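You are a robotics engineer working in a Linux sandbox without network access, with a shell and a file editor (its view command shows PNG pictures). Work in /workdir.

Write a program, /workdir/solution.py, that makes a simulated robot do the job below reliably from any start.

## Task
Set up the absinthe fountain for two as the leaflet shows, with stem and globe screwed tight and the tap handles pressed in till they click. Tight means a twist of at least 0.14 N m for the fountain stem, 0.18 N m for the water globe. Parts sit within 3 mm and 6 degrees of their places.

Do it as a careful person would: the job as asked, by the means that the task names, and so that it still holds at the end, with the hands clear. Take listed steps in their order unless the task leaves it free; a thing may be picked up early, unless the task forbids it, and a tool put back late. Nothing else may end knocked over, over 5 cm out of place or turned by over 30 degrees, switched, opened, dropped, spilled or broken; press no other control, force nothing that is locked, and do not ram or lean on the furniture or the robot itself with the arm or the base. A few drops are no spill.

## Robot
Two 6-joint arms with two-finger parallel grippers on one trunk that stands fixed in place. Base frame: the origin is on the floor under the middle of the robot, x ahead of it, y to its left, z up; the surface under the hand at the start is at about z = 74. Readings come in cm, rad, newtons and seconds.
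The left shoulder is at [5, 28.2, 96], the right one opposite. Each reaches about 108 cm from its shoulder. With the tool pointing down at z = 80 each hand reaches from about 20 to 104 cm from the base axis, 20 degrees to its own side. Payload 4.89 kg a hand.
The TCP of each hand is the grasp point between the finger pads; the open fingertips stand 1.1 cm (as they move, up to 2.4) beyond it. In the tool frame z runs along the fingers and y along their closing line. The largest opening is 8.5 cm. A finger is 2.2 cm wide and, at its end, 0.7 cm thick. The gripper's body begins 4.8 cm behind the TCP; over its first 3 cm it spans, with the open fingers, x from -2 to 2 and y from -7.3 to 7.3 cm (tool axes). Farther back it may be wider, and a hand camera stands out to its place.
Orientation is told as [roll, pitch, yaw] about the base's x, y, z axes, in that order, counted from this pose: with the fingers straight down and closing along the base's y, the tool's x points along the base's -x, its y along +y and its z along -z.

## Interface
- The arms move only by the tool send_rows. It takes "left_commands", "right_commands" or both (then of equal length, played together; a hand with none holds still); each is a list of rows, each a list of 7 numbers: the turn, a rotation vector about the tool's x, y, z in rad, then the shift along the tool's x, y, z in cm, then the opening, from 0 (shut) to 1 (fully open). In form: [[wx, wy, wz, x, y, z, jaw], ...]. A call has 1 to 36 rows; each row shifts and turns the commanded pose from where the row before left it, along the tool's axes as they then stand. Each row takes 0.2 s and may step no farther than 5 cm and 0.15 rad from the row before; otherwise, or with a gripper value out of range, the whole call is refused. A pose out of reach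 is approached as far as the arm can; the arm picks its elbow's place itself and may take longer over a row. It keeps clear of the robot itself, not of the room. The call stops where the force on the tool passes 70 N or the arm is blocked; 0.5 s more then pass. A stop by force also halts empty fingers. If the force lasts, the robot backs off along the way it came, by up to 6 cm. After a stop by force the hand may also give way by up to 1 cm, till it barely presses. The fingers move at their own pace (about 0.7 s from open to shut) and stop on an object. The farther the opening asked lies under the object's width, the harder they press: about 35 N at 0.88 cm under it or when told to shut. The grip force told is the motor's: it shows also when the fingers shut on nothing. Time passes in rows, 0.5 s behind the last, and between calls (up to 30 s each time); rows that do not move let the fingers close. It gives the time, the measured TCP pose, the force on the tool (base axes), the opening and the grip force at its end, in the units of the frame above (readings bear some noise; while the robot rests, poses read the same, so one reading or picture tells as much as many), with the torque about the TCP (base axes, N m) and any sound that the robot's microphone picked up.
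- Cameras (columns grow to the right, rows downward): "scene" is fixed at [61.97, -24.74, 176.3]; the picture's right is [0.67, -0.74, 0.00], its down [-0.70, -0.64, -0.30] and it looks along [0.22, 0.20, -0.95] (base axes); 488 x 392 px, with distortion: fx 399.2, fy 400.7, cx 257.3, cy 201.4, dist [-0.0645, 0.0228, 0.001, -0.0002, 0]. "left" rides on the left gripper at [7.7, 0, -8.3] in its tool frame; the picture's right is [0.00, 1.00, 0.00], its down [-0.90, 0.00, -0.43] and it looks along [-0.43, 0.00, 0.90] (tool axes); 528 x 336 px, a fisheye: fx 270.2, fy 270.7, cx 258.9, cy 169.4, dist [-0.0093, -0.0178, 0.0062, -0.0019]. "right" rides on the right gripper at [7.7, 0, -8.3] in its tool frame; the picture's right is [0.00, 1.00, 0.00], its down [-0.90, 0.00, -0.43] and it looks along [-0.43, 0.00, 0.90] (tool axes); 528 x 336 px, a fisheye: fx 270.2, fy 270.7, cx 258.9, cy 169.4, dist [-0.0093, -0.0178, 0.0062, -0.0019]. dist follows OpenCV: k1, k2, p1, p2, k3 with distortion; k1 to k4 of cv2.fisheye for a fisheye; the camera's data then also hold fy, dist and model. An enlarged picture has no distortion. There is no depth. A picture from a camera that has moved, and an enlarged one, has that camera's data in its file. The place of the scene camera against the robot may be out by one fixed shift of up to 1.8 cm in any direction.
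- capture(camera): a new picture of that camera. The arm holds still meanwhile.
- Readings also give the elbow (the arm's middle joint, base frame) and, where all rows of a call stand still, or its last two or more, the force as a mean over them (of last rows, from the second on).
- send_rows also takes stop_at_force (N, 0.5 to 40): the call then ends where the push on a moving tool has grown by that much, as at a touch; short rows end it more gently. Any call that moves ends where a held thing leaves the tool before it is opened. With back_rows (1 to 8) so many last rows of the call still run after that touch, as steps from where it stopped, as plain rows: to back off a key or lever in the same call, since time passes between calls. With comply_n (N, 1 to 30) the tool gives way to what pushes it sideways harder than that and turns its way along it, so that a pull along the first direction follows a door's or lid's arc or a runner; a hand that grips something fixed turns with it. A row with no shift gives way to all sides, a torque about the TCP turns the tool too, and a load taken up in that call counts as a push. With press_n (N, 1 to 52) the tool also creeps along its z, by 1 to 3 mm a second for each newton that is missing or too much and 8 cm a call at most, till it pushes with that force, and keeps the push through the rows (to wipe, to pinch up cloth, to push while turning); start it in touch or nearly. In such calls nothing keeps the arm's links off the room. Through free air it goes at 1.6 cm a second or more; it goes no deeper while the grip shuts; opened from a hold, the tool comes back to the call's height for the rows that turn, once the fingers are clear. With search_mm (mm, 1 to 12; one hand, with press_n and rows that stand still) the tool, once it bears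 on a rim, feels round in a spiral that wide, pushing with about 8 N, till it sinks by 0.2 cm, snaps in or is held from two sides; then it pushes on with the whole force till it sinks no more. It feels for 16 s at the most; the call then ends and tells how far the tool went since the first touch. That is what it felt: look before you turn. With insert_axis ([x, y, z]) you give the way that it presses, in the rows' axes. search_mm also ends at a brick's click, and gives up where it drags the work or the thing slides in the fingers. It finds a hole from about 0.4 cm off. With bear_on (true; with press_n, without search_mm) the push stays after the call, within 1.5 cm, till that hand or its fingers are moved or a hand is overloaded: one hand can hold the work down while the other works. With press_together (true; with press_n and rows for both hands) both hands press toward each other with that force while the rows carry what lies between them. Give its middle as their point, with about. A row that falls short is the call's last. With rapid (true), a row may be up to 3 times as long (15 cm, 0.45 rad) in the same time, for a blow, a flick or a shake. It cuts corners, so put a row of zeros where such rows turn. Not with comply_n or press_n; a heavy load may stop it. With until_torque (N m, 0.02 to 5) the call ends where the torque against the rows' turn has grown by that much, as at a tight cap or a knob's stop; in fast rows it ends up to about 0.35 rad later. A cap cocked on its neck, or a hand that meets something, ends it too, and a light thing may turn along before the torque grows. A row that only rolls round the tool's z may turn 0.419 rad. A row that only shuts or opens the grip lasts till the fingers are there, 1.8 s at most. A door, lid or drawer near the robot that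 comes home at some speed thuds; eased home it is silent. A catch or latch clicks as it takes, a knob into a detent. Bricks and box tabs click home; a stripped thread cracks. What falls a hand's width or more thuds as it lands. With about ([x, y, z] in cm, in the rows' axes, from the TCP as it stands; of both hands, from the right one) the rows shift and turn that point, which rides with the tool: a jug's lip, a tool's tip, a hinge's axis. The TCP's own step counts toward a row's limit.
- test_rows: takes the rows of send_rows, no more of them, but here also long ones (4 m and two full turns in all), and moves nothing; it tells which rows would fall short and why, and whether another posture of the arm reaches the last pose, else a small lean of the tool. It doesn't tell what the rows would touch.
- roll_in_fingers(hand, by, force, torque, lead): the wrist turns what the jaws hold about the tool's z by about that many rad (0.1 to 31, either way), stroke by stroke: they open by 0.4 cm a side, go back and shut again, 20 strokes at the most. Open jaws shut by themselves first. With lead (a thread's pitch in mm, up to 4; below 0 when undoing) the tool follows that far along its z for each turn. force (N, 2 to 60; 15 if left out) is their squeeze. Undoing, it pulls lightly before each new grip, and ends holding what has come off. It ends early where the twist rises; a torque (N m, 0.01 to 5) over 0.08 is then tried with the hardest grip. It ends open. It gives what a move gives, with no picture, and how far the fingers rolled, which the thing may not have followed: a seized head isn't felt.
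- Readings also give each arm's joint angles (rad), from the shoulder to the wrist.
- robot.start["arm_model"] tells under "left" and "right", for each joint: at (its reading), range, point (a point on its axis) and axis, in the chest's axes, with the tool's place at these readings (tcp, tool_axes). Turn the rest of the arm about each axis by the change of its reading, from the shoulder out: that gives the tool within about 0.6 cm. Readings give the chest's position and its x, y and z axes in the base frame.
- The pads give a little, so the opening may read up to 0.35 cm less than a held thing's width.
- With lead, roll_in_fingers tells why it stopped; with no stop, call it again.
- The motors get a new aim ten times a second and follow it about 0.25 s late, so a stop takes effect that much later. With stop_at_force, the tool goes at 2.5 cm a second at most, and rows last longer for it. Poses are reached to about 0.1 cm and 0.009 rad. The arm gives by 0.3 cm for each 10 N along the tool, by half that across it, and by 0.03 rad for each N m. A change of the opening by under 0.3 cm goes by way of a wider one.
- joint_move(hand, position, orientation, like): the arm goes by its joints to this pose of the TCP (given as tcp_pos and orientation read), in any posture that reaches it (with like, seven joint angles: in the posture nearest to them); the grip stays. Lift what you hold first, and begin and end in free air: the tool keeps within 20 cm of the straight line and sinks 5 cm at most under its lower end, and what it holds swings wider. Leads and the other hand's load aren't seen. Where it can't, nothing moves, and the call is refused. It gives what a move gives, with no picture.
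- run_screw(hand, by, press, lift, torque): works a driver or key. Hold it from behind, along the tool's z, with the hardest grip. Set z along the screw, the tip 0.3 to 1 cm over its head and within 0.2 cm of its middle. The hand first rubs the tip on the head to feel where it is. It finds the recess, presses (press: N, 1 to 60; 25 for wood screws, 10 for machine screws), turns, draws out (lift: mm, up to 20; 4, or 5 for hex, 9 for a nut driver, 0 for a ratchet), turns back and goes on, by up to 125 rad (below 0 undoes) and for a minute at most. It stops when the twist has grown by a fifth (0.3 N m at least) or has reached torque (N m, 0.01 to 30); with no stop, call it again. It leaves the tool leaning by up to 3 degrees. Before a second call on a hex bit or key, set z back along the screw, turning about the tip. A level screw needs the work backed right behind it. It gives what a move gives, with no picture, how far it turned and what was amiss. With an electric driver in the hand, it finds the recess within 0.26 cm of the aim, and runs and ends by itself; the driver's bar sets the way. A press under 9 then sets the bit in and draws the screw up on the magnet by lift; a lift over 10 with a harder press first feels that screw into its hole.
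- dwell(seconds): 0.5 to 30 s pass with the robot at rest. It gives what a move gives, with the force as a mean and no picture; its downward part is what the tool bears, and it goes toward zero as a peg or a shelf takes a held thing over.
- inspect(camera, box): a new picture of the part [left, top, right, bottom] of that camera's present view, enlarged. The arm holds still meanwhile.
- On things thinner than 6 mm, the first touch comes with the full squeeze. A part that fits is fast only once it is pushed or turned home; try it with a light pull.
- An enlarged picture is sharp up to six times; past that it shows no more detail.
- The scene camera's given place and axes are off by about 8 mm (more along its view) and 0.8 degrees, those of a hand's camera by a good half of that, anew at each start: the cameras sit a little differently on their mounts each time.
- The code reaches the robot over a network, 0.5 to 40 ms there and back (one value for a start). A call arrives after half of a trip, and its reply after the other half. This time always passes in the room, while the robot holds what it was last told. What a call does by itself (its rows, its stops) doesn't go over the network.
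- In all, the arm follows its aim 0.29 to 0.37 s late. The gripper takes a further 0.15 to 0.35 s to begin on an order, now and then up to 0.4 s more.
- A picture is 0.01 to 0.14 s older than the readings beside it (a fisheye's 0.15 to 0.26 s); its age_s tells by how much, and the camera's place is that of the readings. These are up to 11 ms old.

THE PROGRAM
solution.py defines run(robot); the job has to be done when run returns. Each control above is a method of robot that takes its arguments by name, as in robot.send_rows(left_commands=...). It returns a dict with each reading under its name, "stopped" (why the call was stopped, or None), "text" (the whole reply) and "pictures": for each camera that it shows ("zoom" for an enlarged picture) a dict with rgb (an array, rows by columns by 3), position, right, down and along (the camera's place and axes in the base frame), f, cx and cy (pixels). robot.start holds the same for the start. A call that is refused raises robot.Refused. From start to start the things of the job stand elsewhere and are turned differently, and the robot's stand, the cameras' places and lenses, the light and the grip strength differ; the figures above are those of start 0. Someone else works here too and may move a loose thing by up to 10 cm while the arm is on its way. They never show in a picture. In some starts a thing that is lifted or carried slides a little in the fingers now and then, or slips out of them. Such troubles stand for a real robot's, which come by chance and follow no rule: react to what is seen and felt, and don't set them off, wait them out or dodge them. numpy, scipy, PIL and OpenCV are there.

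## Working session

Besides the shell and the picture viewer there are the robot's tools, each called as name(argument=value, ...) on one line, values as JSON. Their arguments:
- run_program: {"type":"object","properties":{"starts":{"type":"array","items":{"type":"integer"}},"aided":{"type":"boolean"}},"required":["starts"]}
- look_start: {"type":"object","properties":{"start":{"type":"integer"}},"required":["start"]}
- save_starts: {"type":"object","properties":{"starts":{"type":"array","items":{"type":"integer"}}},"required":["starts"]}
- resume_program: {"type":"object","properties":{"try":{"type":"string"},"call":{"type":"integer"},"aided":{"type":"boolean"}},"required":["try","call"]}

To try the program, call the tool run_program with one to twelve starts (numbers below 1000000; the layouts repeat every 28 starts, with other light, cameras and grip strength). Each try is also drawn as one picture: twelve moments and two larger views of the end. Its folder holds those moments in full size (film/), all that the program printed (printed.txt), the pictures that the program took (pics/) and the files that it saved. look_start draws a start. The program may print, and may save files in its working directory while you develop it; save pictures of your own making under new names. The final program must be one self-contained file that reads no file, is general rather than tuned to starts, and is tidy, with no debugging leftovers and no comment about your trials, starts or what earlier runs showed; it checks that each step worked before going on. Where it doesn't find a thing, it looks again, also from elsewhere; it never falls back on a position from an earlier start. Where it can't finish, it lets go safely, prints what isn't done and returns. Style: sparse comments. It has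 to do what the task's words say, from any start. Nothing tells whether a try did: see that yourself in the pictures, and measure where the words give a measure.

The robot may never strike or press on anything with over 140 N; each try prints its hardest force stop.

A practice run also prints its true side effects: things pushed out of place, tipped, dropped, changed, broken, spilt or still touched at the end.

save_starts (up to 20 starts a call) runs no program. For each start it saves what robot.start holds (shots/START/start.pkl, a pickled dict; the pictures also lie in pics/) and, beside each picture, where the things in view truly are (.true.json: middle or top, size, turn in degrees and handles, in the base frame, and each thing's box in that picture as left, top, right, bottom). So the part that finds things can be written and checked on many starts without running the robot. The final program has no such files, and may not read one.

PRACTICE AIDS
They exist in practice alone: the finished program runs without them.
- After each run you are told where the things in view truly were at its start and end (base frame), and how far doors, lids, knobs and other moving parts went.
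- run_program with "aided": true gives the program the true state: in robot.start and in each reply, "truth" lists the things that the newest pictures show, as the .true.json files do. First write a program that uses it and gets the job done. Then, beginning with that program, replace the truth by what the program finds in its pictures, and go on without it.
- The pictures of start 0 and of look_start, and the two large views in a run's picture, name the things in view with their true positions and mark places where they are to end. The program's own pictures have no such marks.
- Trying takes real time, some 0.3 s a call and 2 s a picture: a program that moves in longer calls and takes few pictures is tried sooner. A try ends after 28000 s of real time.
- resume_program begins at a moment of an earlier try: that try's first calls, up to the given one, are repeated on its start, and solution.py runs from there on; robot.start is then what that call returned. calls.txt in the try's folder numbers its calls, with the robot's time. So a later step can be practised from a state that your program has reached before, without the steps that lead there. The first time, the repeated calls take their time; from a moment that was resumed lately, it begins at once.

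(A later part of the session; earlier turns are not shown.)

```bash
cd /workdir; cat src/d_*.py src/e_*.py
```

```text
# ---------------------------------------------------------------- shapes

def polygon_distance(P, corners):
    ex, ey = (np.vstack([corners[1:], corners[:1]]) - corners).T[..., None].astype(np.float32)
    dx, dy = (P[:, k].astype(np.float32) - corners[:, k, None].astype(np.float32) for k in (0, 1))
    t = ((dx * ex + dy * ey) / (ex * ex + ey * ey)).clip(0, 1)
    d = np.sqrt(((dx - t * ex) ** 2 + (dy - t * ey) ** 2).min(0))
    crossed = ((dy < 0) != (dy < ey)) & ((dx * ey < dy * ex) == (ey > 0))
    return np.where(np.logical_xor.reduce(crossed), -d, d)


def along(path, step):
    """Evenly spread points on a polyline, with its directions there."""
    path = np.asarray(path, float)
    e = np.diff(path, axis=0)
    s = np.r_[0, np.cumsum(np.linalg.norm(e, axis=1))]
    n = max(1, round(s[-1] / step))
    at = (np.arange(n) + 0.5) * s[-1] / n
    k = np.searchsorted(s, at) - 1
    return path[k] + unit(e[k]) * (at - s[k])[:, None], unit(e[k])


def ring(r, z, step, x=0.0):
    a = np.linspace(0, 2 * math.pi, max(8, round(2 * math.pi * r / step)), endpoint=False)
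    return np.c_[x + r * np.cos(a), r * np.sin(a), z + 0 * a], np.c_[-np.sin(a), np.cos(a), 0 * a]


def loop(corners, z):
    return [(x, y, z) for x, y in [*corners, corners[0]]]


def rectangle(x0, x1, y0, y1):
    return [(x0, y0), (x1, y0), (x1, y1), (x0, y1)]


def mirrored(half):
    return [(x, -y) for x, y in half] + half[::-1]


class Lathe:
    """A profile of (radius, height) turned about z. rings: its sharp edges and markings."""

    def __init__(self, profile, rings=(), at=None):
        self.profile, self.rings = np.array(profile, float), rings
        self.at = np.eye(4) if at is None else at
        self.section = np.vstack([self.profile, self.profile[::-1] * [-1, 1]])
        r, (z0, z1) = self.profile[:, 0].max(), self.profile[[0, -1], 1]
        self.box = vec((-r, -r, z0), (r, r, z1))

    def distance(self, P):
        return polygon_distance(np.c_[np.hypot(P[:, 0], P[:, 1]), P[:, 2]], self.section)

    def skin(self, step):
        rz = np.vstack([along(self.profile, step)[0], self.profile[[0, self.profile[:, 0].argmax(), -1]]])
        return np.vstack([ring(r, z, step)[0] for r, z in rz])

    def edges(self, eye, step):
        out = [ring(r, z, step) for r, z in self.rings]
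        rz, d = along(self.profile, step)
        with np.errstate(divide="ignore", invalid="ignore"):
            c = (d[:, 1] * rz[:, 0] - d[:, 0] * (rz[:, 1] - eye[2])) / (d[:, 1] * math.hypot(eye[0], eye[1]))
        keep = np.abs(c) < 0.97
        for sign in (1, -1):
            a = math.atan2(eye[1], eye[0]) + sign * np.arccos(c[keep])
            out.append(tuple(np.c_[v[keep, 0] * np.cos(a), v[keep, 0] * np.sin(a), v[keep, 1]] for v in (rz, d)))
        return out


class Prism:
    """An outline drawn up along z."""

    def __init__(self, corners, z0, z1, at=None, edged=True):
        self.corners, self.z0, self.z1, self.edged = np.array(corners, float), z0, z1, edged
        self.at = np.eye(4) if at is None else at
        self.box = vec((*self.corners.min(0), z0), (*self.corners.max(0), z1))

    def distance(self, P):
        flat, high = polygon_distance(P, self.corners), np.maximum(self.z0 - P[:, 2], P[:, 2] - self.z1)
        return np.hypot(np.maximum(flat, 0), np.maximum(high, 0)) + np.minimum(np.maximum(flat, high), 0)

    def skin(self, step):
        levels = (self.z0, self.z1) if self.z1 - self.z0 > 0.3 else (self.z0,)
        return np.vstack([part for z in levels for part in (along(loop(self.corners, z), step)[0],
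                                                           loop(self.corners, z))])

    def edges(self, eye, step):
        if not self.edged:
            return []
        if self.z1 - self.z0 < 0.3:
            return [along(loop(self.corners, (self.z0 + self.z1) / 2), step)]
        out = [along(loop(self.corners, z), step) for z in (self.z0, self.z1)]
        if len(self.corners) == 4:
            out += [along([(x, y, self.z0), (x, y, self.z1)], step) for x, y in self.corners]
        return out


class Shape:
    """Solids and drawn lines. turns: how many turns about z look alike (0: all); core: where it plainly shows."""

    def __init__(self, solids, lines=(), turns=1, step=0.5, core=None):
        self.solids, self.lines, self.turns, self.step, self.core = solids, lines, turns, step, core
        self.skin = np.vstack([apply(s.at, s.skin(2.5 * step)) for s in solids])
        self.box = vec(self.skin.min(0), self.skin.max(0))
        self.middle = self.box.mean(0)
        self.radius = np.linalg.norm(self.skin - self.middle, axis=1).max()
        self.sketches = {}

    def distance(self, P, limit):
        """Signed distance from the surface; beyond limit only a lower bound."""
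        best = np.full(len(P), np.inf)
        for s in self.solids:
            Q = s.at[:3, :3].T @ P.T - s.at[:3, :3].T @ s.at[:3, 3:]
            d = np.maximum(s.box[0, :, None] - Q, Q - s.box[1, :, None]).max(0)
            near = d < limit
            if near.any():
                d[near] = s.distance(Q[:, near].T)
            best = np.minimum(best, d)
        return best

    def edges(self, eye, step=None):
        """Points and directions of the edges and outlines that show from eye, in the shape's frame."""
        step = step or self.step
        parts = [along(line, step) for line in self.lines]
        for s in self.solids:
            parts += [(apply(s.at, p), d @ s.at[:3, :3].T) for p, d in s.edges(apply(inv(s.at), eye), step)]
        P, D = np.vstack([p for p, _ in parts]), np.vstack([d for _, d in parts])
        ways = np.geomspace(0.12, min(2 * self.radius, 16), 14)
        probes = P[:, None] + unit(eye - P)[:, None] * ways[:, None]
        seen = (self.distance(probes.reshape(-1, 3), 0.01).reshape(len(P), -1) > -0.025).all(1)
        return P[seen], D[seen]


def rod(r, x0, x1, z):
    return Lathe([(r, x0), (r, x1)], at=pose((0, 0, z), rot([0, math.pi / 2, 0])))


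def block(length, width, height, **more):
    return Shape([Prism(rectangle(-length / 2, length / 2, -width / 2, width / 2), 0, height)], **more)


def quarter(x, y, r, start):
    return [(x + r * math.cos(a), y + r * math.sin(a)) for a in np.linspace(start, start - math.pi / 2, 5)]


TABLE_Z = 74.0
COASTER_X, COASTER_Z, HUB_Z, HUB_STUD = 9.7, 1.85, 4.0, 1.2
STEM_Z, STEM_STUD = 15.1, 3.2
BAR_Z, SOCKET_X, PIN = 2.2, 6.5, 1.6
GLOBE_Z, BASKET_DEPTH, BASKET_Z, LID_PLUG = 13.5, 3.05, 3.9, 0.6
GLASS_Z, SPOON_Z, SPOON_OFFSET, SUGAR = 10.6, 0.2, 2.65, 1.6

SHAPES = {
    "base": Shape([
        Prism(mirrored(quarter(-11.8, 2.8, 2.7, math.pi) + quarter(9.5, 0.5, 5, math.pi / 2)), 0, 1.8),
        Lathe([(3.4, 1.8), (3.4, 2.1), (1.58, 3), (1.2, HUB_Z)], [(3.4, 2.1), (1.58, 3), (1.2, HUB_Z)]),
        Lathe([(0.37, HUB_Z), (0.37, HUB_Z + HUB_STUD)]),
        *[Lathe([(2.9, 1.8), (2.9, COASTER_Z)], [(2.9, COASTER_Z)], pose((x, 0, 0))) for x in (-COASTER_X, COASTER_X)],
    ], step=0.7),
    "stem": Shape([
        Lathe([(1.2, 0), (1.2, 1.4), (0.8, 2.2), (1.28, 5.1), (0.8, 9.3), (0.8, 10.2), (1.17, 10.8), (1.17, STEM_Z)],
              [(1.2, 0), (1.17, STEM_Z)]),
        Lathe([(0.37, STEM_Z), (0.37, STEM_Z + STEM_STUD)], [(0.3, STEM_Z + STEM_STUD)]),
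    ], turns=0, step=0.4),
    "bar": Shape([
        Lathe([(1.8, 0), (1.8, BAR_Z)], [(1.8, 0), (1.8, BAR_Z), (0.46, BAR_Z)]),
        *[Lathe([(1, 0), (1, BAR_Z)], [(1, 0), (1, BAR_Z), (0.66, BAR_Z)], pose((x, 0, 0)))
          for x in (-SOCKET_X, SOCKET_X)],
        rod(0.49, -5.6, 5.6, 1.32), rod(0.36, 7.4, 9.5, 1.33), rod(0.36, -9.5, -7.4, 1.33),
        *[Lathe([(0.36, 0), (0.36, 1.2)], at=pose((x, 0, 0))) for x in (-COASTER_X, COASTER_X)],
    ], turns=2, step=0.4),
    "handle": Shape([
        Lathe([(0.46, 0), (0.55, 0.15), (0.55, PIN)], [(0.46, 0)]),
        Lathe([(0.85, PIN), (0.85, 1.9), (0.4, 2.1)], [(0.85, PIN), (0.85, 1.9)]),
        Prism(rectangle(-1.27, 1.27, -0.3, 0.3), 2.1, 3.77),
    ], turns=2, step=0.22),
    "globe": Shape([
        Lathe([(1.6, 0), (1.6, 1.8)], [(1.6, 0), (1.6, 1.8)]),
        Lathe([(1.6, 1.8), (3.9, 3), (5, 5.4), (4.72, 8.5), (3.05, 11.1), (2.9, 11.5)], [(5.03, 5.2), (5.03, 5.7)]),
        Lathe([(2.9, 11.5), (2.9, GLOBE_Z)], [(2.9, 11.5), (2.9, GLOBE_Z), (2.6, GLOBE_Z)]),
    ], turns=0, step=0.6, core=[(0, 0, 0.7), (2.8, 0, 12.5), (-2.8, 0, 12.5), (0, 2.8, 12.5), (0, -2.8, 12.5)]),
    "basket": Shape([
        Lathe([(2.45, 0), (2.45, BASKET_DEPTH)], [(2.45, 0)]),
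        Lathe([(2.9, BASKET_DEPTH), (2.9, BASKET_Z)], [(2.9, BASKET_DEPTH), (2.9, BASKET_Z), (2.15, BASKET_Z)]),
    ], turns=0),
    "lid": Shape([
        Lathe([(2.1, 0), (2.1, LID_PLUG)]),
        Lathe([(2.9, LID_PLUG), (2.9, 0.9), (1, 1.9), (0.5, 2), (0.5, 2.4), (0.9, 2.7), (0.9, 3.6), (0.5, 4)],
              [(2.9, LID_PLUG), (2.9, 0.9), (0.9, 2.7), (0.9, 3.6), (0.5, 4)]),
    ], turns=0, step=0.4),
    "glass": Shape([
        Lathe([(2.55, 0), (2.55, 0.3), (0.75, 0.9), (0.75, 2.3), (1.9, 3.7), (2.9, GLASS_Z)],
              [(2.55, 0.15), (2.9, GLASS_Z)]),
    ], turns=0, core=[(0, 0, 2.5), (0, 0, 4), (2.4, 0, 9), (-2.4, 0, 9), (0, 2.4, 9), (0, -2.4, 9)]),
    "spoon": Shape([
        Prism(mirrored([(-6.95, 1), (-6.75, 1.45), (-6.25, 1.7), (-0.5, 1.7), (1, 0.58), (1.01, 0.39), (6.6, 0.63),
                        (6.96, 0.3)]), 0, SPOON_Z),
    ], [loop(rectangle(x, x + 1.2, y - 0.15, y + 0.15), SPOON_Z)
        for x, ys in ((-4.62, (-0.8, 0, 0.8)), (-2.82, (-0.8, 0, 0.8)), (-1.12, (-0.4, 0.4))) for y in ys], step=0.45),
    "sugar": block(SUGAR, SUGAR, SUGAR, turns=4, step=0.25),
    "board": Shape([Prism(rectangle(-10.5, 10.5, -5, 5), 0, 1.2)]
                   + [Lathe([(0.33, 1.2), (0.33, 2.2)], at=pose((x, 0, 0))) for x in (-6.5, 5)], step=1),
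    "drying block": block(10.4, 4.8, 2, turns=2, step=0.7),
    "spoon rest": Shape([Prism(rectangle(x - 0.5, x + 0.5, -5.5, 5.5), 0, 1.2) for x in (-3.75, 3.75)]
                        + [Prism(rectangle(-3.25, 3.25, -1.3, 1.3), 0, 0.5)], turns=2, step=0.7),
    "leaflet": Shape([
        Prism([(0, 0), (19.3, 0), (16, 26.5), (15.3, 26.5)], -21.4, 21.4, pose(R=vec((0, 0, 1), (1, 0, 0), (0, 1, 0))),
              edged=False),
    ], [[(-21, 0, 0), (21, 0, 0), (21, 15.3, 26.5), (-21, 15.3, 26.5), (-21, 0, 0)]], step=1.5,
        core=[(x, 0.577 * z, z) for z in (1, 9) for x in (-20, 20, 0, -10, 10)]),
}


# ---------------------------------------------------------------- the room, and ways through it

TABLE_SIZE = vec(70, 106)
ROOMY = 2.5


class Thing:
    def __init__(self, kind, T):
        self.kind, self.shape, self.T = kind, SHAPES[kind], T
        self.placed = False

    def middle(self):
        return apply(self.T, self.shape.middle)

    def skin(self):
        return apply(self.T, self.shape.skin)

    def distance(self, P, limit):
        return self.shape.distance((P - self.T[:3, 3]) @ self.T[:3, :3], limit)


class Arm:
    """aim: the commanded pose; load: the held thing; grip: its pose in the tool frame; plan: how it was taken."""

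    def __init__(self, hand):
        self.hand, self.mount = hand, MOUNT
        self.T = self.aim = self.force = self.torque = self.load = self.grip = self.plan = None
        self.opening = self.width = FULL_OPENING
        self.filled = None, None, None

    def gape(self):
        return self.opening if self.load is None else self.width

    def carried(self):
        return None if self.load is None else apply(self.grip, self.load.shape.skin)

    def joints(self):
        return joints_for(self.hand, self.T)[0]

    def bulk(self):
        """Centres and radii of balls round the whole arm."""
        if self.filled[0] is not self.T:
            balls = vec((0, 0, -12, 7), (6, 0, -10, 4), (0, 4, -5, 4), (0, -4, -5, 4), (0, 3, 0, 3), (0, -3, 0, 3))
            arm = arm_at(self.hand, self.joints()[None])[1][0]
            self.filled = self.T, np.vstack([arm, apply(self.T, balls[:, :3])]), np.r_[ARM_RADII, balls[:, 3]]
        return self.filled[1:]

    def parts(self):
        return [*np.column_stack(self.bulk())[:len(ARM_RADII), None], *gripper_parts(self.T, self.width)]


class World:
    """The table's frame has x toward its back wall and y toward its side wall."""

    def __init__(self):
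        self.things, self.missing, self.table = [], [], None
        self.floor, self.arms_apart = TABLE_Z, 1.5
        self.arms = {hand: Arm(hand) for hand in HANDS}

    def all(self, kind):
        return [t for t in self.things if t.kind == kind]

    def one(self, kind):
        return next(iter(self.all(kind)), None)

    def copy(self):
        world = copy.copy(self)
        world.things = [copy.copy(thing) for thing in self.things]
        return world

    def but(self, **changes):
        """The same things and arms, with other margins."""
        world = copy.copy(self)
        vars(world).update(changes)
        return world

    def standing(self):
        return [t for t in self.things if all(t is not arm.load for arm in self.arms.values())]

    def from_rim(self, P):
        """How far points lie inside the table's edge."""
        Q = apply(inv(self.table), P)[..., :2]
        return np.minimum((TABLE_SIZE / 2 - np.abs(Q)).min(-1), (Q.sum(-1) + TABLE_SIZE.sum() / 2 - 7) / 1.41)

    def distance(self, P, limit, things=None, floor=True):
        """How far points are from the things and the table; exact only within each point's limit."""
        d = P[:, 2] - self.floor if floor else np.full(len(P), np.inf)
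        low, high = P.T.copy() - limit, P.T.copy() + limit
        for thing in self.standing() if things is None else things:
            middle, half = thing.middle(), np.abs(thing.T[:3, :3]) @ (thing.shape.box[1] - thing.shape.middle) + 0.2
            near = np.flatnonzero(((low < (middle + half)[:, None]) & (high > (middle - half)[:, None])).all(0))
            if len(near):
                d[near] = np.minimum(d[near], thing.distance(P[near], limit[near]))
        return d

    def touching(self, thing):
        """The thing and those it stands on or against."""
        skin = thing.skin()
        return [thing] + [t for t in self.standing() if t is not thing and t.distance(skin, 0.4).min() < 0.4]

    def slack(self, hand, q, opening, skip=(), load=None, near=None):
        """Room left round arm, gripper and load (points in the tool frame), up to ROOMY, for each posture.
        The pads need no room to speak of from the table and the near things."""
        T, arm = arm_at(hand, q)
        balls = gripper_balls(opening)
        grip = balls[:, :3] @ T[:, :3, :3].transpose(0, 2, 1) + T[:, None, :3, 3]
        P = np.concatenate([grip, arm], 1)
        radii = np.r_[balls[:, 3] + np.where(np.arange(len(balls)) < PAD_BALLS, 0.05, 0.2), ARM_RADII + 1]
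        limit = np.tile(radii + ROOMY, len(q))
        far = [t for t in self.standing() if t not in skip and t not in (near or ())]
        room = (self.distance(P.reshape(-1, 3), limit, far, near is None).reshape(len(q), -1) - radii).min(1)
        if near is not None:
            d = self.distance(P.reshape(-1, 3), limit, [t for t in near if t not in skip]).reshape(len(q), -1) - radii
            room = np.minimum(room, np.minimum(20 * d[:, :PAD_BALLS].min(1), 2 * d[:, PAD_BALLS:].min(1)))
        own = np.linalg.norm(arm[:, :7, None] - grip[:, None, -8:], axis=-1) - balls[-8:, 3]
        room = np.minimum(room, own.min((1, 2)) - 4)
        if load is not None:
            Q = load @ T[:, :3, :3].transpose(0, 2, 1) + T[:, None, :3, 3]
            d = self.distance(Q.reshape(-1, 3), np.full(Q.size // 3, ROOMY), far)
            room = np.minimum(room, d.reshape(len(q), -1).min(1) - 0.1)
            P, radii = np.concatenate([P, Q[:, ::8]], 1), np.r_[radii, np.ones(Q[:, ::8].shape[1])]
        P, radii = P[:, PAD_BALLS - 1:], radii[PAD_BALLS - 1:]
        for normal, wall in zip(self.table[:3, :2].T, TABLE_SIZE / 2 + [1.5, 0]):
            room = np.minimum(room, 2.5 * (wall + normal @ self.table[:3, 3] - P @ normal - radii).min(1))
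        centres, sizes = self.arms[other(hand)].bulk()
        apart = (distance.cdist(centres, P.reshape(-1, 3)) - sizes[:, None]).min(0).reshape(len(q), -1) - radii
        return np.minimum(np.minimum(room, apart.min(1) - self.arms_apart), ROOMY)

    def in_sight(self, hand, eyes, target, skip):
        """Whether no thing, nor the other arm, stands between the eyes and a point."""
        P = (target + (eyes - target)[:, None] * np.linspace(0.08, 0.9, 24)[:, None]).reshape(-1, 3)
        d = self.distance(P, np.ones(len(P)), [t for t in self.standing() if t not in skip], floor=False)
        balls = np.vstack(self.arms[other(hand)].parts()[:len(ARM_RADII)] + self.arms[other(hand)].parts()[-8:])
        d = np.minimum(d, (distance.cdist(P, balls[:, :3]) - balls[:, 3]).min(1))
        return d.reshape(len(eyes), -1).min(1) > 0.5

    def viewpoints(self, hand, target, ranges, skip=(), pitches=range(-20, 65, 12), rolls=(0,)):
        """Free tool poses from which the hand's camera sees a point clear of the fingers."""
        arm = self.arms[hand]
        sight = rot([0, -0.52, 0]) @ UP
        poses = np.array([pose(target - R @ (MOUNT[:3, 3] + far * sight), R) for far in ranges for pitch in pitches
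                          for azimuth in range(-180, 180, 15) for roll in rolls
                          for R in [tool_axes(rad(azimuth), rad(pitch), rad(roll))]])
        q = joints_for(hand, poses)
        keep = joint_room(q) > 0.15
        if keep.any():
            keep[keep] = self.slack(hand, q[keep], arm.gape(), load=arm.carried()) > ROOMY - 0.5
        if keep.any():
            keep[keep] = self.in_sight(hand, (poses[keep] @ MOUNT)[:, :3, 3], target, skip)
        return poses[keep], q[keep]

    def route(self, hand, start, goal, opening, load=None, skip=()):
        """Postures from one tool pose to another, joined by free straight moves of the joints."""
        ends = [start, goal]
        poses = list(ends)
        for T in ends:
            back = -unit(T[:3, 2] * [1, 1, 0] + [1e-3, 0, 0])
            poses += [shifted(T, up * UP + out * back) for up, out in
                      ((4, 0), (9, 0), (16, 0), (28, 0), (0, 6), (0, 13), (4, 7), (10, 12), (20, 14), (32, 20), (4, 24))]
            poses += [shifted(T, 5 * UP + 9 * side * np.cross(back, UP)) for side in (1, -1)]
        rng = np.random.default_rng(0)
        for _ in range(70):
            bearing = rng.uniform(-1.1, 0.3) * side_of(hand)
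            p = arm_foot(hand) + rng.uniform(45, 90) * heading(bearing) + rng.uniform(2, 34) * UP
            poses.append(pose(p, tool_axes(bearing + rng.normal(0, 0.7), rng.uniform(0, 1.1), rng.normal(0, 0.7))))
        q = joints_for(hand, np.array(poses))
        if np.isnan(q[:2]).any():
            return None
        q = q[np.r_[True, True, joint_room(q[2:]) > 0.05]]
        room = self.slack(hand, q, opening, skip, load)
        T = arm_at(hand, q)[0]

        def wanted(T):
            ramps = [room[k] + 0.25 * np.linalg.norm(T[:, :3, 3] - ends[k][:3, 3], axis=1) - 0.25 for k in (0, 1)]
            return np.minimum(np.minimum(*ramps), ROOMY - 0.5)

        keep = room >= wanted(T)
        q, T = q[keep], T[keep]
        cost = distance.cdist(T[:, :3, 3], T[:, :3, 3]) + 22 * distance.cdist(q, q) + 12
        free = set()
        for _ in range(250):
            before = csgraph.dijkstra(cost, indices=0, return_predecessors=True)[1]
            if before[1] < 0:
                return None
            path = [1]
            while path[0]:
                path.insert(0, before[path[0]])
            for a, b in zip(path, path[1:]):
                if (a, b) not in free:
                    way = np.linspace(q[a], q[b], max(4, int(cost[a, b] / 2.2)))
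                    if (self.slack(hand, way, opening, skip, load) < wanted(arm_at(hand, way)[0])).any():
                        cost[a, b] = cost[b, a] = 0
                        break
                    free.add((a, b))
            else:
                return q[path]
        return None
```

```bash
cd /workdir; cat src/f_*.py src/g_*.py
```

```text
# ---------------------------------------------------------------- moving and looking

def eased(length, top, gain):
    """Fractions of a way, with steps that grow and shrink by gain and stay under top."""
    n = 1
    while True:
        steps = np.minimum(np.minimum(np.arange(1, n + 1), np.arange(n, 0, -1)) * gain, top)
        if steps.sum() >= length:
            return np.cumsum(steps) / steps.sum()
        n += 1


class Rig:
    def __init__(self, robot, world):
        self.robot, self.world, self.arms, self.clicks = robot, world, world.arms, 0
        self.read(robot.start)

    def read(self, reply):
        self.clicks += any("heard" in line and "click" in line for line in reply["text"].splitlines())
        for hand, arm in self.arms.items():
            arm.T, arm.width = tool_pose(reply, hand), reply[hand + "_gripper_width"]
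            arm.force = vec(*reply.get(hand + "_mean force", reply[hand + "_ft_force"]))
            arm.torque = vec(*reply[hand + "_ft_torque"])
            if arm.load is not None:
                arm.load.T = arm.T @ arm.grip
            off = None if arm.aim is None else inv(arm.aim) @ arm.T
            if off is None or norm(off[:3, 3]) > 1.5 or norm(rotvec(off[:3, :3])) > 0.08:
                arm.aim = arm.T

    def check_loads(self):
        for arm in self.arms.values():
            if arm.load is not None and arm.width < arm.opening + 0.13:
                thing, arm.load = arm.load, None
                raise Lost(thing, "slipped out of the fingers")

    def follow(self, ways, still=2, **options):
        """Sends the hands through their lists of poses; returns why it stopped early, if it did."""
        rows, count = {}, max(map(len, ways.values())) + still
        for hand, poses in ways.items():
            arm = self.arms[hand]
            steps = [inv(a) @ b for a, b in zip([arm.aim, *poses], poses)]
            steps += [np.eye(4)] * (count - len(steps))
            jaw = min(1.0, arm.opening / FULL_OPENING)
            rows[hand] = [[*rotvec(D[:3, :3]).tolist(), *D[:3, 3].tolist(), jaw] for D in steps]
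        for first in range(0, count, 36):
            reply = self.robot.send_rows(**{h + "_commands": r[first:first + 36] for h, r in rows.items()}, **options)
            for hand, poses in ways.items():
                if reply["stopped"]:
                    self.arms[hand].aim = None
                elif poses:
                    self.arms[hand].aim = poses[min(first + 35, len(poses) - 1)]
            self.read(reply)
            self.check_loads()
            if reply["stopped"]:
                break
        return reply["stopped"]

    def line(self, hand, goal, speed=2.0, still=2, **options):
        A = self.arms[hand].aim
        d, w = goal[:3, 3] - A[:3, 3], rotvec(A[:3, :3].T @ goal[:3, :3])
        poses = [pose(A[:3, 3] + s * d, A[:3, :3] @ rot(s * w)) for s in eased(max(norm(d), 32 * norm(w)), speed, 0.7)]
        return self.follow({hand: poses}, still, **options)

    def shift(self, hand, d, speed=2.0, **options):
        return self.line(hand, shifted(self.arms[hand].aim, d), speed, **options)

    def travel(self, hand, goal):
        if not self.reach(hand, goal, self.world):
            raise Trouble(f"there is no free way for the {hand} arm")

    def reach(self, hand, goal, world):
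        """Takes the hand to a pose, if there is a free way in that world."""
        arm = self.arms[hand]
        path = world.route(hand, arm.T, goal, arm.gape(), arm.carried())
        if path is None:
            return False
        path[0] = joints_for(hand, arm.aim)[0]
        poses = []
        for a, b in zip(path, path[1:]):
            T = arm_at(hand, np.linspace(a, b, 17))[0]
            turn = Rotation.from_matrix(T[1:, :3, :3] @ T[:-1, :3, :3].transpose(0, 2, 1)).magnitude()
            length = 16 * max(np.linalg.norm(np.diff(T[:, :3, 3], axis=0), axis=1).max(), 32 * turn.max())
            poses += list(arm_at(hand, a + np.outer(eased(length, 4.4, 1.5 if arm.load is None else 1.0), b - a))[0])
        stopped = self.follow({hand: poses}, still=3)
        if stopped:
            raise Trouble(f"the {hand} arm was stopped on its way: {stopped}")
        return True

    def settle(self, hand, point, goal, within=0.06, tries=4):
        """Shifts the hand till a point of the tool frame is at the goal, sideways."""
        arm = self.arms[hand]
        for _ in range(tries):
            miss = goal - apply(arm.T, point)
            if norm(miss[:2]) < within and abs(miss[2]) < 2.5 * within:
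                break
            self.follow({hand: [shifted(arm.aim, 0.85 * miss)]})

    def jaws(self, hand, opening):
        self.arms[hand].opening = opening
        self.follow({hand: []}, still=1)

    def view(self, camera, picture):
        view = View(picture, camera)
        if camera != "scene":
            arm = self.arms[camera]
            view.tool, view.T, view.opening = arm.T, arm.T @ arm.mount, arm.width
        view.others = [part for arm in self.arms.values() if arm.hand != camera for part in arm.parts()]
        return view

    def capture(self, camera):
        return self.view(camera, self.robot.capture(camera=camera)["pictures"][camera])

    def zoom(self, hand, points):
        """A picture of the points from where the hand is, enlarged as far as they allow."""
        lens = self.view(hand, self.robot.start["pictures"][hand])
        uv = np.clip(lens.project(points), 0, lens.size)
        half = max(0.56 * np.ptp(uv, axis=0).max() + 8, 37)
        if half > 150:
            return self.capture(hand)
        centre = np.clip((uv.min(0) + uv.max(0)) / 2, half, lens.size - half)
        box = np.r_[centre - half, centre + half].round().astype(int).tolist()
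        return self.view(hand, self.robot.inspect(camera=hand, box=box)["pictures"]["zoom"])


# ---------------------------------------------------------------- finding things and measuring their poses

def find_table(views):
    origin, side = vec(-30, -120), 240
    grid = np.dstack([*(np.indices((side, side)) + origin[:, None, None]), np.full((side, side), TABLE_Z)])
    blue, seen = np.zeros((2, side, side))
    for view in views:
        at, shows = view.pixels(view.project(grid))
        shows &= (grid - view.T[:3, 3]) @ view.T[:3, 2] > 5
        seen += shows
        blue += shows & view.layer(table_blue).ravel()[at]
    votes = np.where(blue > 0.3 * seen, 1, -0.3 * (seen > 0)).astype(np.float32)
    best = -np.inf, None
    for yaw in np.radians(np.arange(-130, 50)):
        R, c = rot_z(yaw)[:2, :2], vec(side, side) / 2
        M = np.c_[R[::-1, ::-1], c - R[::-1, ::-1] @ c]
        upright = cv2.warpAffine(votes, M, (side, side), flags=cv2.INTER_LINEAR | cv2.WARP_INVERSE_MAP)
        score = cv2.GaussianBlur(cv2.blur(upright, tuple(int(n) + 1 for n in TABLE_SIZE[::-1])), (0, 0), 1)
        if score.max() > best[0]:
            p = R @ (np.unravel_index(score.argmax(), score.shape) - c) + c + origin
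            best = score.max(), pose((*p, TABLE_Z), rot_z(yaw))
    return best[1] if best[0] > 0.35 else None


def resting(shape, tilt=(0, 0, 0), z=TABLE_Z):
    """The shape tilted and set down at height z, with its middle over the origin."""
    R = rot(tilt)
    return pose((*-(R @ shape.middle)[:2], z - (shape.skin @ R[2]).min()), R)


def sketch(shape, key):
    if key not in shape.sketches:
        azimuth, rise = key % 24 * math.pi / 12, (key // 24 - 5.5) * math.pi / 12
        P, D = shape.edges(shape.middle + 45 * (math.cos(rise) * heading(azimuth) + math.sin(rise) * UP))
        P, D = (P, D) if len(P) else (shape.middle[None], UP[None])
        pick = np.linspace(0, len(P) - 1, 56).astype(int)
        shape.sketches[key] = np.stack([P[pick], P[pick] + 0.1 * D[pick]]).reshape(-1, 3).astype(np.float32)
    return shape.sketches[key]


def edge_score(views, shape, R, p, slop):
    """How well the pictures' edges agree with the shape at each of many poses."""
    total, count = np.zeros(len(p)), np.full(len(p), 30.0)
    for view in views:
        eye = np.einsum("nji,nj->ni", R, view.T[:3, 3] - p) - shape.middle
        rise = np.clip(np.arcsin(unit(eye)[:, 2]) * 12 / math.pi + 6, 0, 11).astype(int)
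        keys, which = np.unique(np.round(np.arctan2(eye[:, 1], eye[:, 0]) * 12 / math.pi).astype(int) % 24 + 24 * rise,
                                return_inverse=True)
        sketches = np.array([sketch(shape, k) for k in keys])
        maps = view.layer(edge_maps, int(np.clip(round(slop * view.scale(p.mean(0))), 1, 12)))
        for k in range(0, len(p), 1500):
            part, C = slice(k, k + 1500), view.T[:3, :3]
            Q = sketches[which[part]] @ (R[part].transpose(0, 2, 1) @ C) + ((p[part] - view.T[:3, 3]) @ C)[:, None]
            uv, ahead = np.split(view.lens(Q), 2, 1)
            at, shows = view.pixels(uv)
            across = np.round(np.arctan2((uv - ahead)[..., 0], (ahead - uv)[..., 1]) * 8 / math.pi).astype(int) % 8
            total[part] += (maps[at, across] * shows).sum(1)
            count[part] += shows.sum(1)
    return total / count / 70


def covered(views, P, slop):
    """Whether hardly any picture shows bare table through the points."""
    through, seen = np.zeros((2, len(P)), int)
    for view in views:
        at, shows = view.pixels(view.project(P))
        through += shows & view.layer(bare_table, 1 + int(slop * view.scale(P.mean(0))))[at]
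        seen += shows
    return through <= 0.15 * seen


def well_seen(world, views, P):
    """Whether some picture shows the points steeply enough and with the table behind them."""
    seen = np.zeros(len(P), bool)
    for view in views:
        eye = view.T[:3, 3]
        behind = eye + (P - eye) * (eye[2] - TABLE_Z) / np.maximum(eye[2] - P[:, 2:], 0.1)
        seen |= view.pixels(view.project(P))[1] & (world.from_rim(behind) > 1.5) & (unit(eye - P)[:, 2] > 0.55)
    return seen


def candidates(world, views, kind, rest, cells, step, count, yaws=None):
    """The likeliest poses of a shape that rests over one of the cells, with their scores."""
    shape = SHAPES[kind]
    skin = apply(rest, shape.skin)
    upright = abs(rest[2, 2]) > 0.999
    reach = np.hypot(skin[:, 0], skin[:, 1]).max()
    if yaws is None:
        span = 2 * math.pi / (max(shape.turns, 1) if upright else 1)
        yaws = [0.0] if upright and not shape.turns else np.arange(0, span, min(1.2 * step / reach, 0.4))
    outer = skin[spread(skin, 12)]
    probes, slop = (apply(rest, shape.core), 0.8 + step / 2) if shape.core else (outer, 0.4 * step)
    anchors = cells + UP * min(apply(rest, shape.middle)[2], skin[:, 2].min() + 2.5)
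    cells = cells[covered(views, anchors, 1.5 if shape.core else step) & well_seen(world, views, anchors)]
    turns = np.array([rot_z(a) for a in yaws])
    cell, turn = (a.ravel() for a in np.indices((len(cells), len(yaws))))
    misses = np.zeros(len(cell))
    for k, point in enumerate(probes):
        if len(cell):
            misses = misses + ~covered(views, cells[cell] + (turns @ point)[turn], slop)
            keep = misses <= 0.15 * k + 0.5
            cell, turn, misses = cell[keep], turn[keep], misses[keep]
    for point in [*outer, apply(rest, shape.middle)]:
        if len(cell):
            P = cells[cell] + (turns @ point)[turn]
            keep = (world.distance(P, np.full(len(P), 0.1), floor=False) > -0.1 - step / 2) & (world.from_rim(P) > -3)
            cell, turn = cell[keep], turn[keep]
    if not len(cell):
        return []
    p, R = cells[cell], turns[turn]
    origin, R = p + R @ rest[:3, 3], R @ rest[:3, :3]
    score = edge_score(views, shape, R, origin, 0.6 * step)
    found = []
    while len(found) < count and score.max() > 0.1:
        k = score.argmax()
        found.append((score[k], pose(origin[k], R[k])))
        alike = np.einsum("nij,ij->n", R, R[k]) > (1 if shape.turns < 2 and len(yaws) > 1 else -9)
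        score[(np.linalg.norm(p - p[k], axis=1) < 0.4 * reach + 2 * step) & alike] = 0
    return found


def spread(P, count):
    """The numbers of some points that lie far apart."""
    chosen, far = [], np.linalg.norm(P - P.mean(0), axis=1)
    for _ in range(count):
        chosen.append(far.argmax())
        gap = np.linalg.norm(P - P[chosen[-1]], axis=1)
        far = np.minimum(far, gap) if len(chosen) > 1 else gap
    return chosen


def table_cells(world, step, centre=None, reach=0.0):
    """A grid over the part of the table that is not behind the leaflet."""
    P = apply(world.table, np.mgrid[-35:35:step, -53:53:step, 0:1].reshape(3, -1).T) * [1, 1, 0]
    keep = world.from_rim(P) > 0.5
    if centre is not None:
        keep &= np.linalg.norm(P[:, :2] - centre[:2], axis=1) < reach
    for leaflet in world.all("leaflet"):
        Q = apply(inv(leaflet.T), P)
        keep &= (Q[:, 1] < -0.5) | (np.abs(Q[:, 0]) > 22 + 0.15 * Q[:, 1])
    return P[keep]


def outline(world, view, thing):
    """The thing's edge points that this picture shows, in the thing's frame."""
    eye = view.T[:3, 3]
    step = max(0.5 * thing.shape.step, 3 / view.scale(thing.middle()))
    P, D = thing.shape.edges(apply(inv(thing.T), eye), step)
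    W = apply(thing.T, P)
    shows = view.pixels(view.project(W), np.linalg.norm(W - eye, axis=1))[1] & ((W - eye) @ view.T[:3, 2] > 1)
    P, D, W = P[shows], D[shows], W[shows]
    way = unit(eye - thing.middle())
    for blocker in world.things:
        ahead = (blocker.middle() - thing.middle()) @ way
        aside = norm(blocker.middle() - thing.middle() - max(ahead, 0) * way)
        if blocker is not thing and aside < blocker.shape.radius + thing.shape.radius and len(W):
            ways = np.arange(max(0.25, ahead - blocker.shape.radius - thing.shape.radius),
                             ahead + blocker.shape.radius + thing.shape.radius, 0.25 + 0.03 * blocker.shape.radius)
            probes = (W[:, None] + unit(eye - W)[:, None] * ways[:, None]).reshape(-1, 3)
            shows = (blocker.distance(probes, 0.05).reshape(len(W), -1) > 0).all(1)
            P, D, W = P[shows], D[shows], W[shows]
    return P, D


def match_edges(view, P, D, width):
    """For edge points: the way to the picture's edge in cm, how sure that is, and its gradient by the point."""
    Q = (P - view.T[:3, 3]) @ view.T[:3, :3]
    uv = view.lens(Q)
    J = np.stack([view.lens(Q + 0.01 * e) - uv for e in np.eye(3)], -1) / 0.01
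    t = np.einsum("nij,nj->ni", J, D @ view.T[:3, :3])
    scale = view.scale(P.mean(0))
    facing = np.linalg.norm(t, axis=1) > 0.15 * scale
    t = unit(t + 1e-9)
    n = t[:, ::-1] * [1, -1]
    sigma = max(width * scale, 1.0)
    blur = 0.8 * 2 ** int(np.clip(math.log2(sigma / 2.2), 0, 3))
    half = math.ceil(2.5 * sigma / blur) + 2
    offsets, sides = np.arange(-half, half + 1) * blur, vec(-2, 0, 2) * blur
    at = uv[:, None, None] + t[:, None, None] * sides[:, None, None] + n[:, None, None] * offsets[:, None]
    at = at.reshape(len(P), -1, 2).astype(np.float32)
    L = cv2.remap(view.layer(smooth, blur), at, None, cv2.INTER_LINEAR, borderMode=cv2.BORDER_REPLICATE)
    L = L.reshape(len(P), 3, -1, 3) / LEVELS
    across = np.linalg.norm((L[:, :, 2:] - L[:, :, :-2]).mean(1), axis=-1) / 3.46
    lengthwise = np.linalg.norm(L[:, 2, 1:-1] - L[:, 0, 1:-1], axis=-1) / 6.93
    a, b, c = across[:, :-2], across[:, 1:-1], across[:, 2:]
    d = offsets[2:-2] + blur * 0.5 * (a - c) / np.minimum(a - 2 * b + c, -1e-6)
    clear = np.maximum(b - 1.5 * lengthwise[:, 1:-1] - 0.006, 0) * ((b >= a) & (b >= c))
    clear = clear / (clear + 0.025)
    k = np.arange(len(P)), (clear * np.exp(-0.5 * np.minimum((d / sigma) ** 2, 50))).argmax(1)
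    sure = clear[k] * facing * view.pixels(uv, np.linalg.norm(Q, axis=1))[1]
    return np.where(sure > 0, d[k], 0) / scale, sure, np.einsum("ni,nij->nj", n, J) / scale, Q, sigma / scale


def narrowing(widest, finest=0.035):
    return [*np.geomspace(widest, finest, 2 + int(2.2 * math.log(widest / finest))), finest]


def edge_terms(view, thing, edges, width):
    """Weighted misses of a thing's edges, with their gradients by the camera's and the thing's small moves."""
    P = apply(thing.T, edges[0])
    miss, sure, g, Q, width = match_edges(view, P, edges[1] @ thing.T[:3, :3].T, width)
    noise = math.hypot(0.6 * width, 0.0015 * norm(thing.middle() - view.T[:3, 3]))
    weight = np.sqrt(sure / (1 + (miss / (1.2 * width)) ** 2) * min(1, 30 / len(P)))[:, None] / noise
    support = (sure * np.exp(-0.5 * (miss / (1.5 * width)) ** 2)).sum()
    return weight[:, 0] * miss, -weight * np.c_[g, np.cross(Q, g)], weight * (g @ view.T[:3, :3].T), P, support


def fit(world, views, thing, freedom, widest, frame=None):
    """Moves the thing onto its edges. freedom: how far it may shift and turn along and about the frame's axes.
    Returns the share of its edges that the pictures bear out."""
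    frame = pose(thing.middle()) if frame is None else frame
    start, x, share = thing.T, np.zeros(6), 0.0
    for k, width in enumerate(narrowing(widest)):
        if k in (0, 3):
            seen = [(view, edges) for view in views for edges in [outline(world, view, thing)] if len(edges[0]) > 5]
        A = np.diag(1 / np.square(freedom))
        b, support, count = -A @ x, 0.0, 10
        for view, edges in seen:
            miss, _, g, P, borne = edge_terms(view, thing, edges, width)
            J = np.c_[g @ frame[:3, :3], np.cross(P - frame[:3, 3], g) @ frame[:3, :3]]
            A, b, support, count = A + J.T @ J, b + J.T @ miss, support + borne, count + len(P)
        x, share = x + np.linalg.solve(A, b), support / count
        thing.T = frame @ pose(x[:3], rot(x[3:])) @ inv(frame) @ start
    return share


def measure(world, views, thing, freedom, frame=None, widest=0.3):
    """Like fit, but where the match is poor it also starts from poses round the expected one."""
    frame = pose(thing.middle()) if frame is None else frame
    strides = np.where(freedom > [0.25] * 3 + [0.1] * 3, [2 * widest] * 3 + [0.2] * 3, 0)
    if thing.shape.turns == 0 and tilt_of(inv(frame) @ thing.T) < 0.2:
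        strides[5] = 0
    axes = np.diag(strides)[strides > 0]
    diagonals = [a + sign * b for a, b in itertools.combinations(axes[:2], 2) for sign in (1, -1)]
    start, best = thing.T, (-1.0, 0.0, thing.T)
    for x in [np.zeros(6), *[sign * x for x in [*axes, *diagonals] for sign in (1, -1)]]:
        thing.T = frame @ pose(x[:3], rot(x[3:])) @ inv(frame) @ start
        share = fit(world, views, thing, freedom, widest, frame)
        best = max(best, (share - 0.02 * x.any(), share, thing.T), key=lambda result: result[0])
        if share > PLAIN:
            break
    thing.T = best[2] if best[1] > FAINT else start
    return best[1]


FAINT, PLAIN = 0.23, 0.5
FLAT = vec(3, 3, 0.02, 0.002, 0.002, 0.5)


def calibrate(world, views, things, widest):
    """Fits the hand cameras' mounts, the scene camera's pose and the things' places to each other."""
    cameras = sorted({view.camera for view in views})
    spans = [vec(1.5, 1.5, 1.5, 0.02, 0.02, 0.02) if c == "scene" else vec(0.6, 0.6, 0.8, 0.012, 0.012, 0.012)
             for c in cameras]
    freedom = np.concatenate(spans + [FLAT] * len(things))
    x, starts = np.zeros(len(freedom)), [thing.T for thing in things]
    for k, view in enumerate(next(v for v in views if v.camera == c) for c in cameras):
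        D = inv(view.told) @ view.T if view.tool is None else inv(MOUNT) @ world.arms[view.camera].mount
        x[6 * k:6 * k + 6] = *D[:3, 3], *rotvec(D[:3, :3])
    for k, width in enumerate(np.repeat(narrowing(widest), 2)):
        if k in (0, 6):
            seen = [(view, j, edges) for view in views for j, thing in enumerate(things)
                    for edges in [outline(world, view, thing)] if len(edges[0]) > 5]
        A = np.diag(1 / freedom ** 2)
        b = -A @ x
        for view, j, edges in seen:
            miss, by_camera, g, P, _ = edge_terms(view, things[j], edges, width)
            J = np.c_[by_camera, g, np.cross(P - things[j].T[:3, 3], g)]
            columns = np.r_[6 * cameras.index(view.camera) + np.arange(6), 6 * (len(cameras) + j) + np.arange(6)]
            A[np.ix_(columns, columns)] += J.T @ J
            b[columns] += J.T @ miss
        x = x + np.linalg.solve(A, b)
        moves = [pose(part[:3], rot(part[3:])) for part in x.reshape(-1, 6)]
        for view in views:
            D = moves[cameras.index(view.camera)]
            if view.tool is None:
                view.T = view.told @ D
            else:
                world.arms[view.camera].mount = MOUNT @ D
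                view.T = view.tool @ MOUNT @ D
        for thing, T, D in zip(things, starts, moves[len(cameras):]):
            thing.T = pose(T[:3, 3] + D[:3, 3], D[:3, :3] @ T[:3, :3])
```

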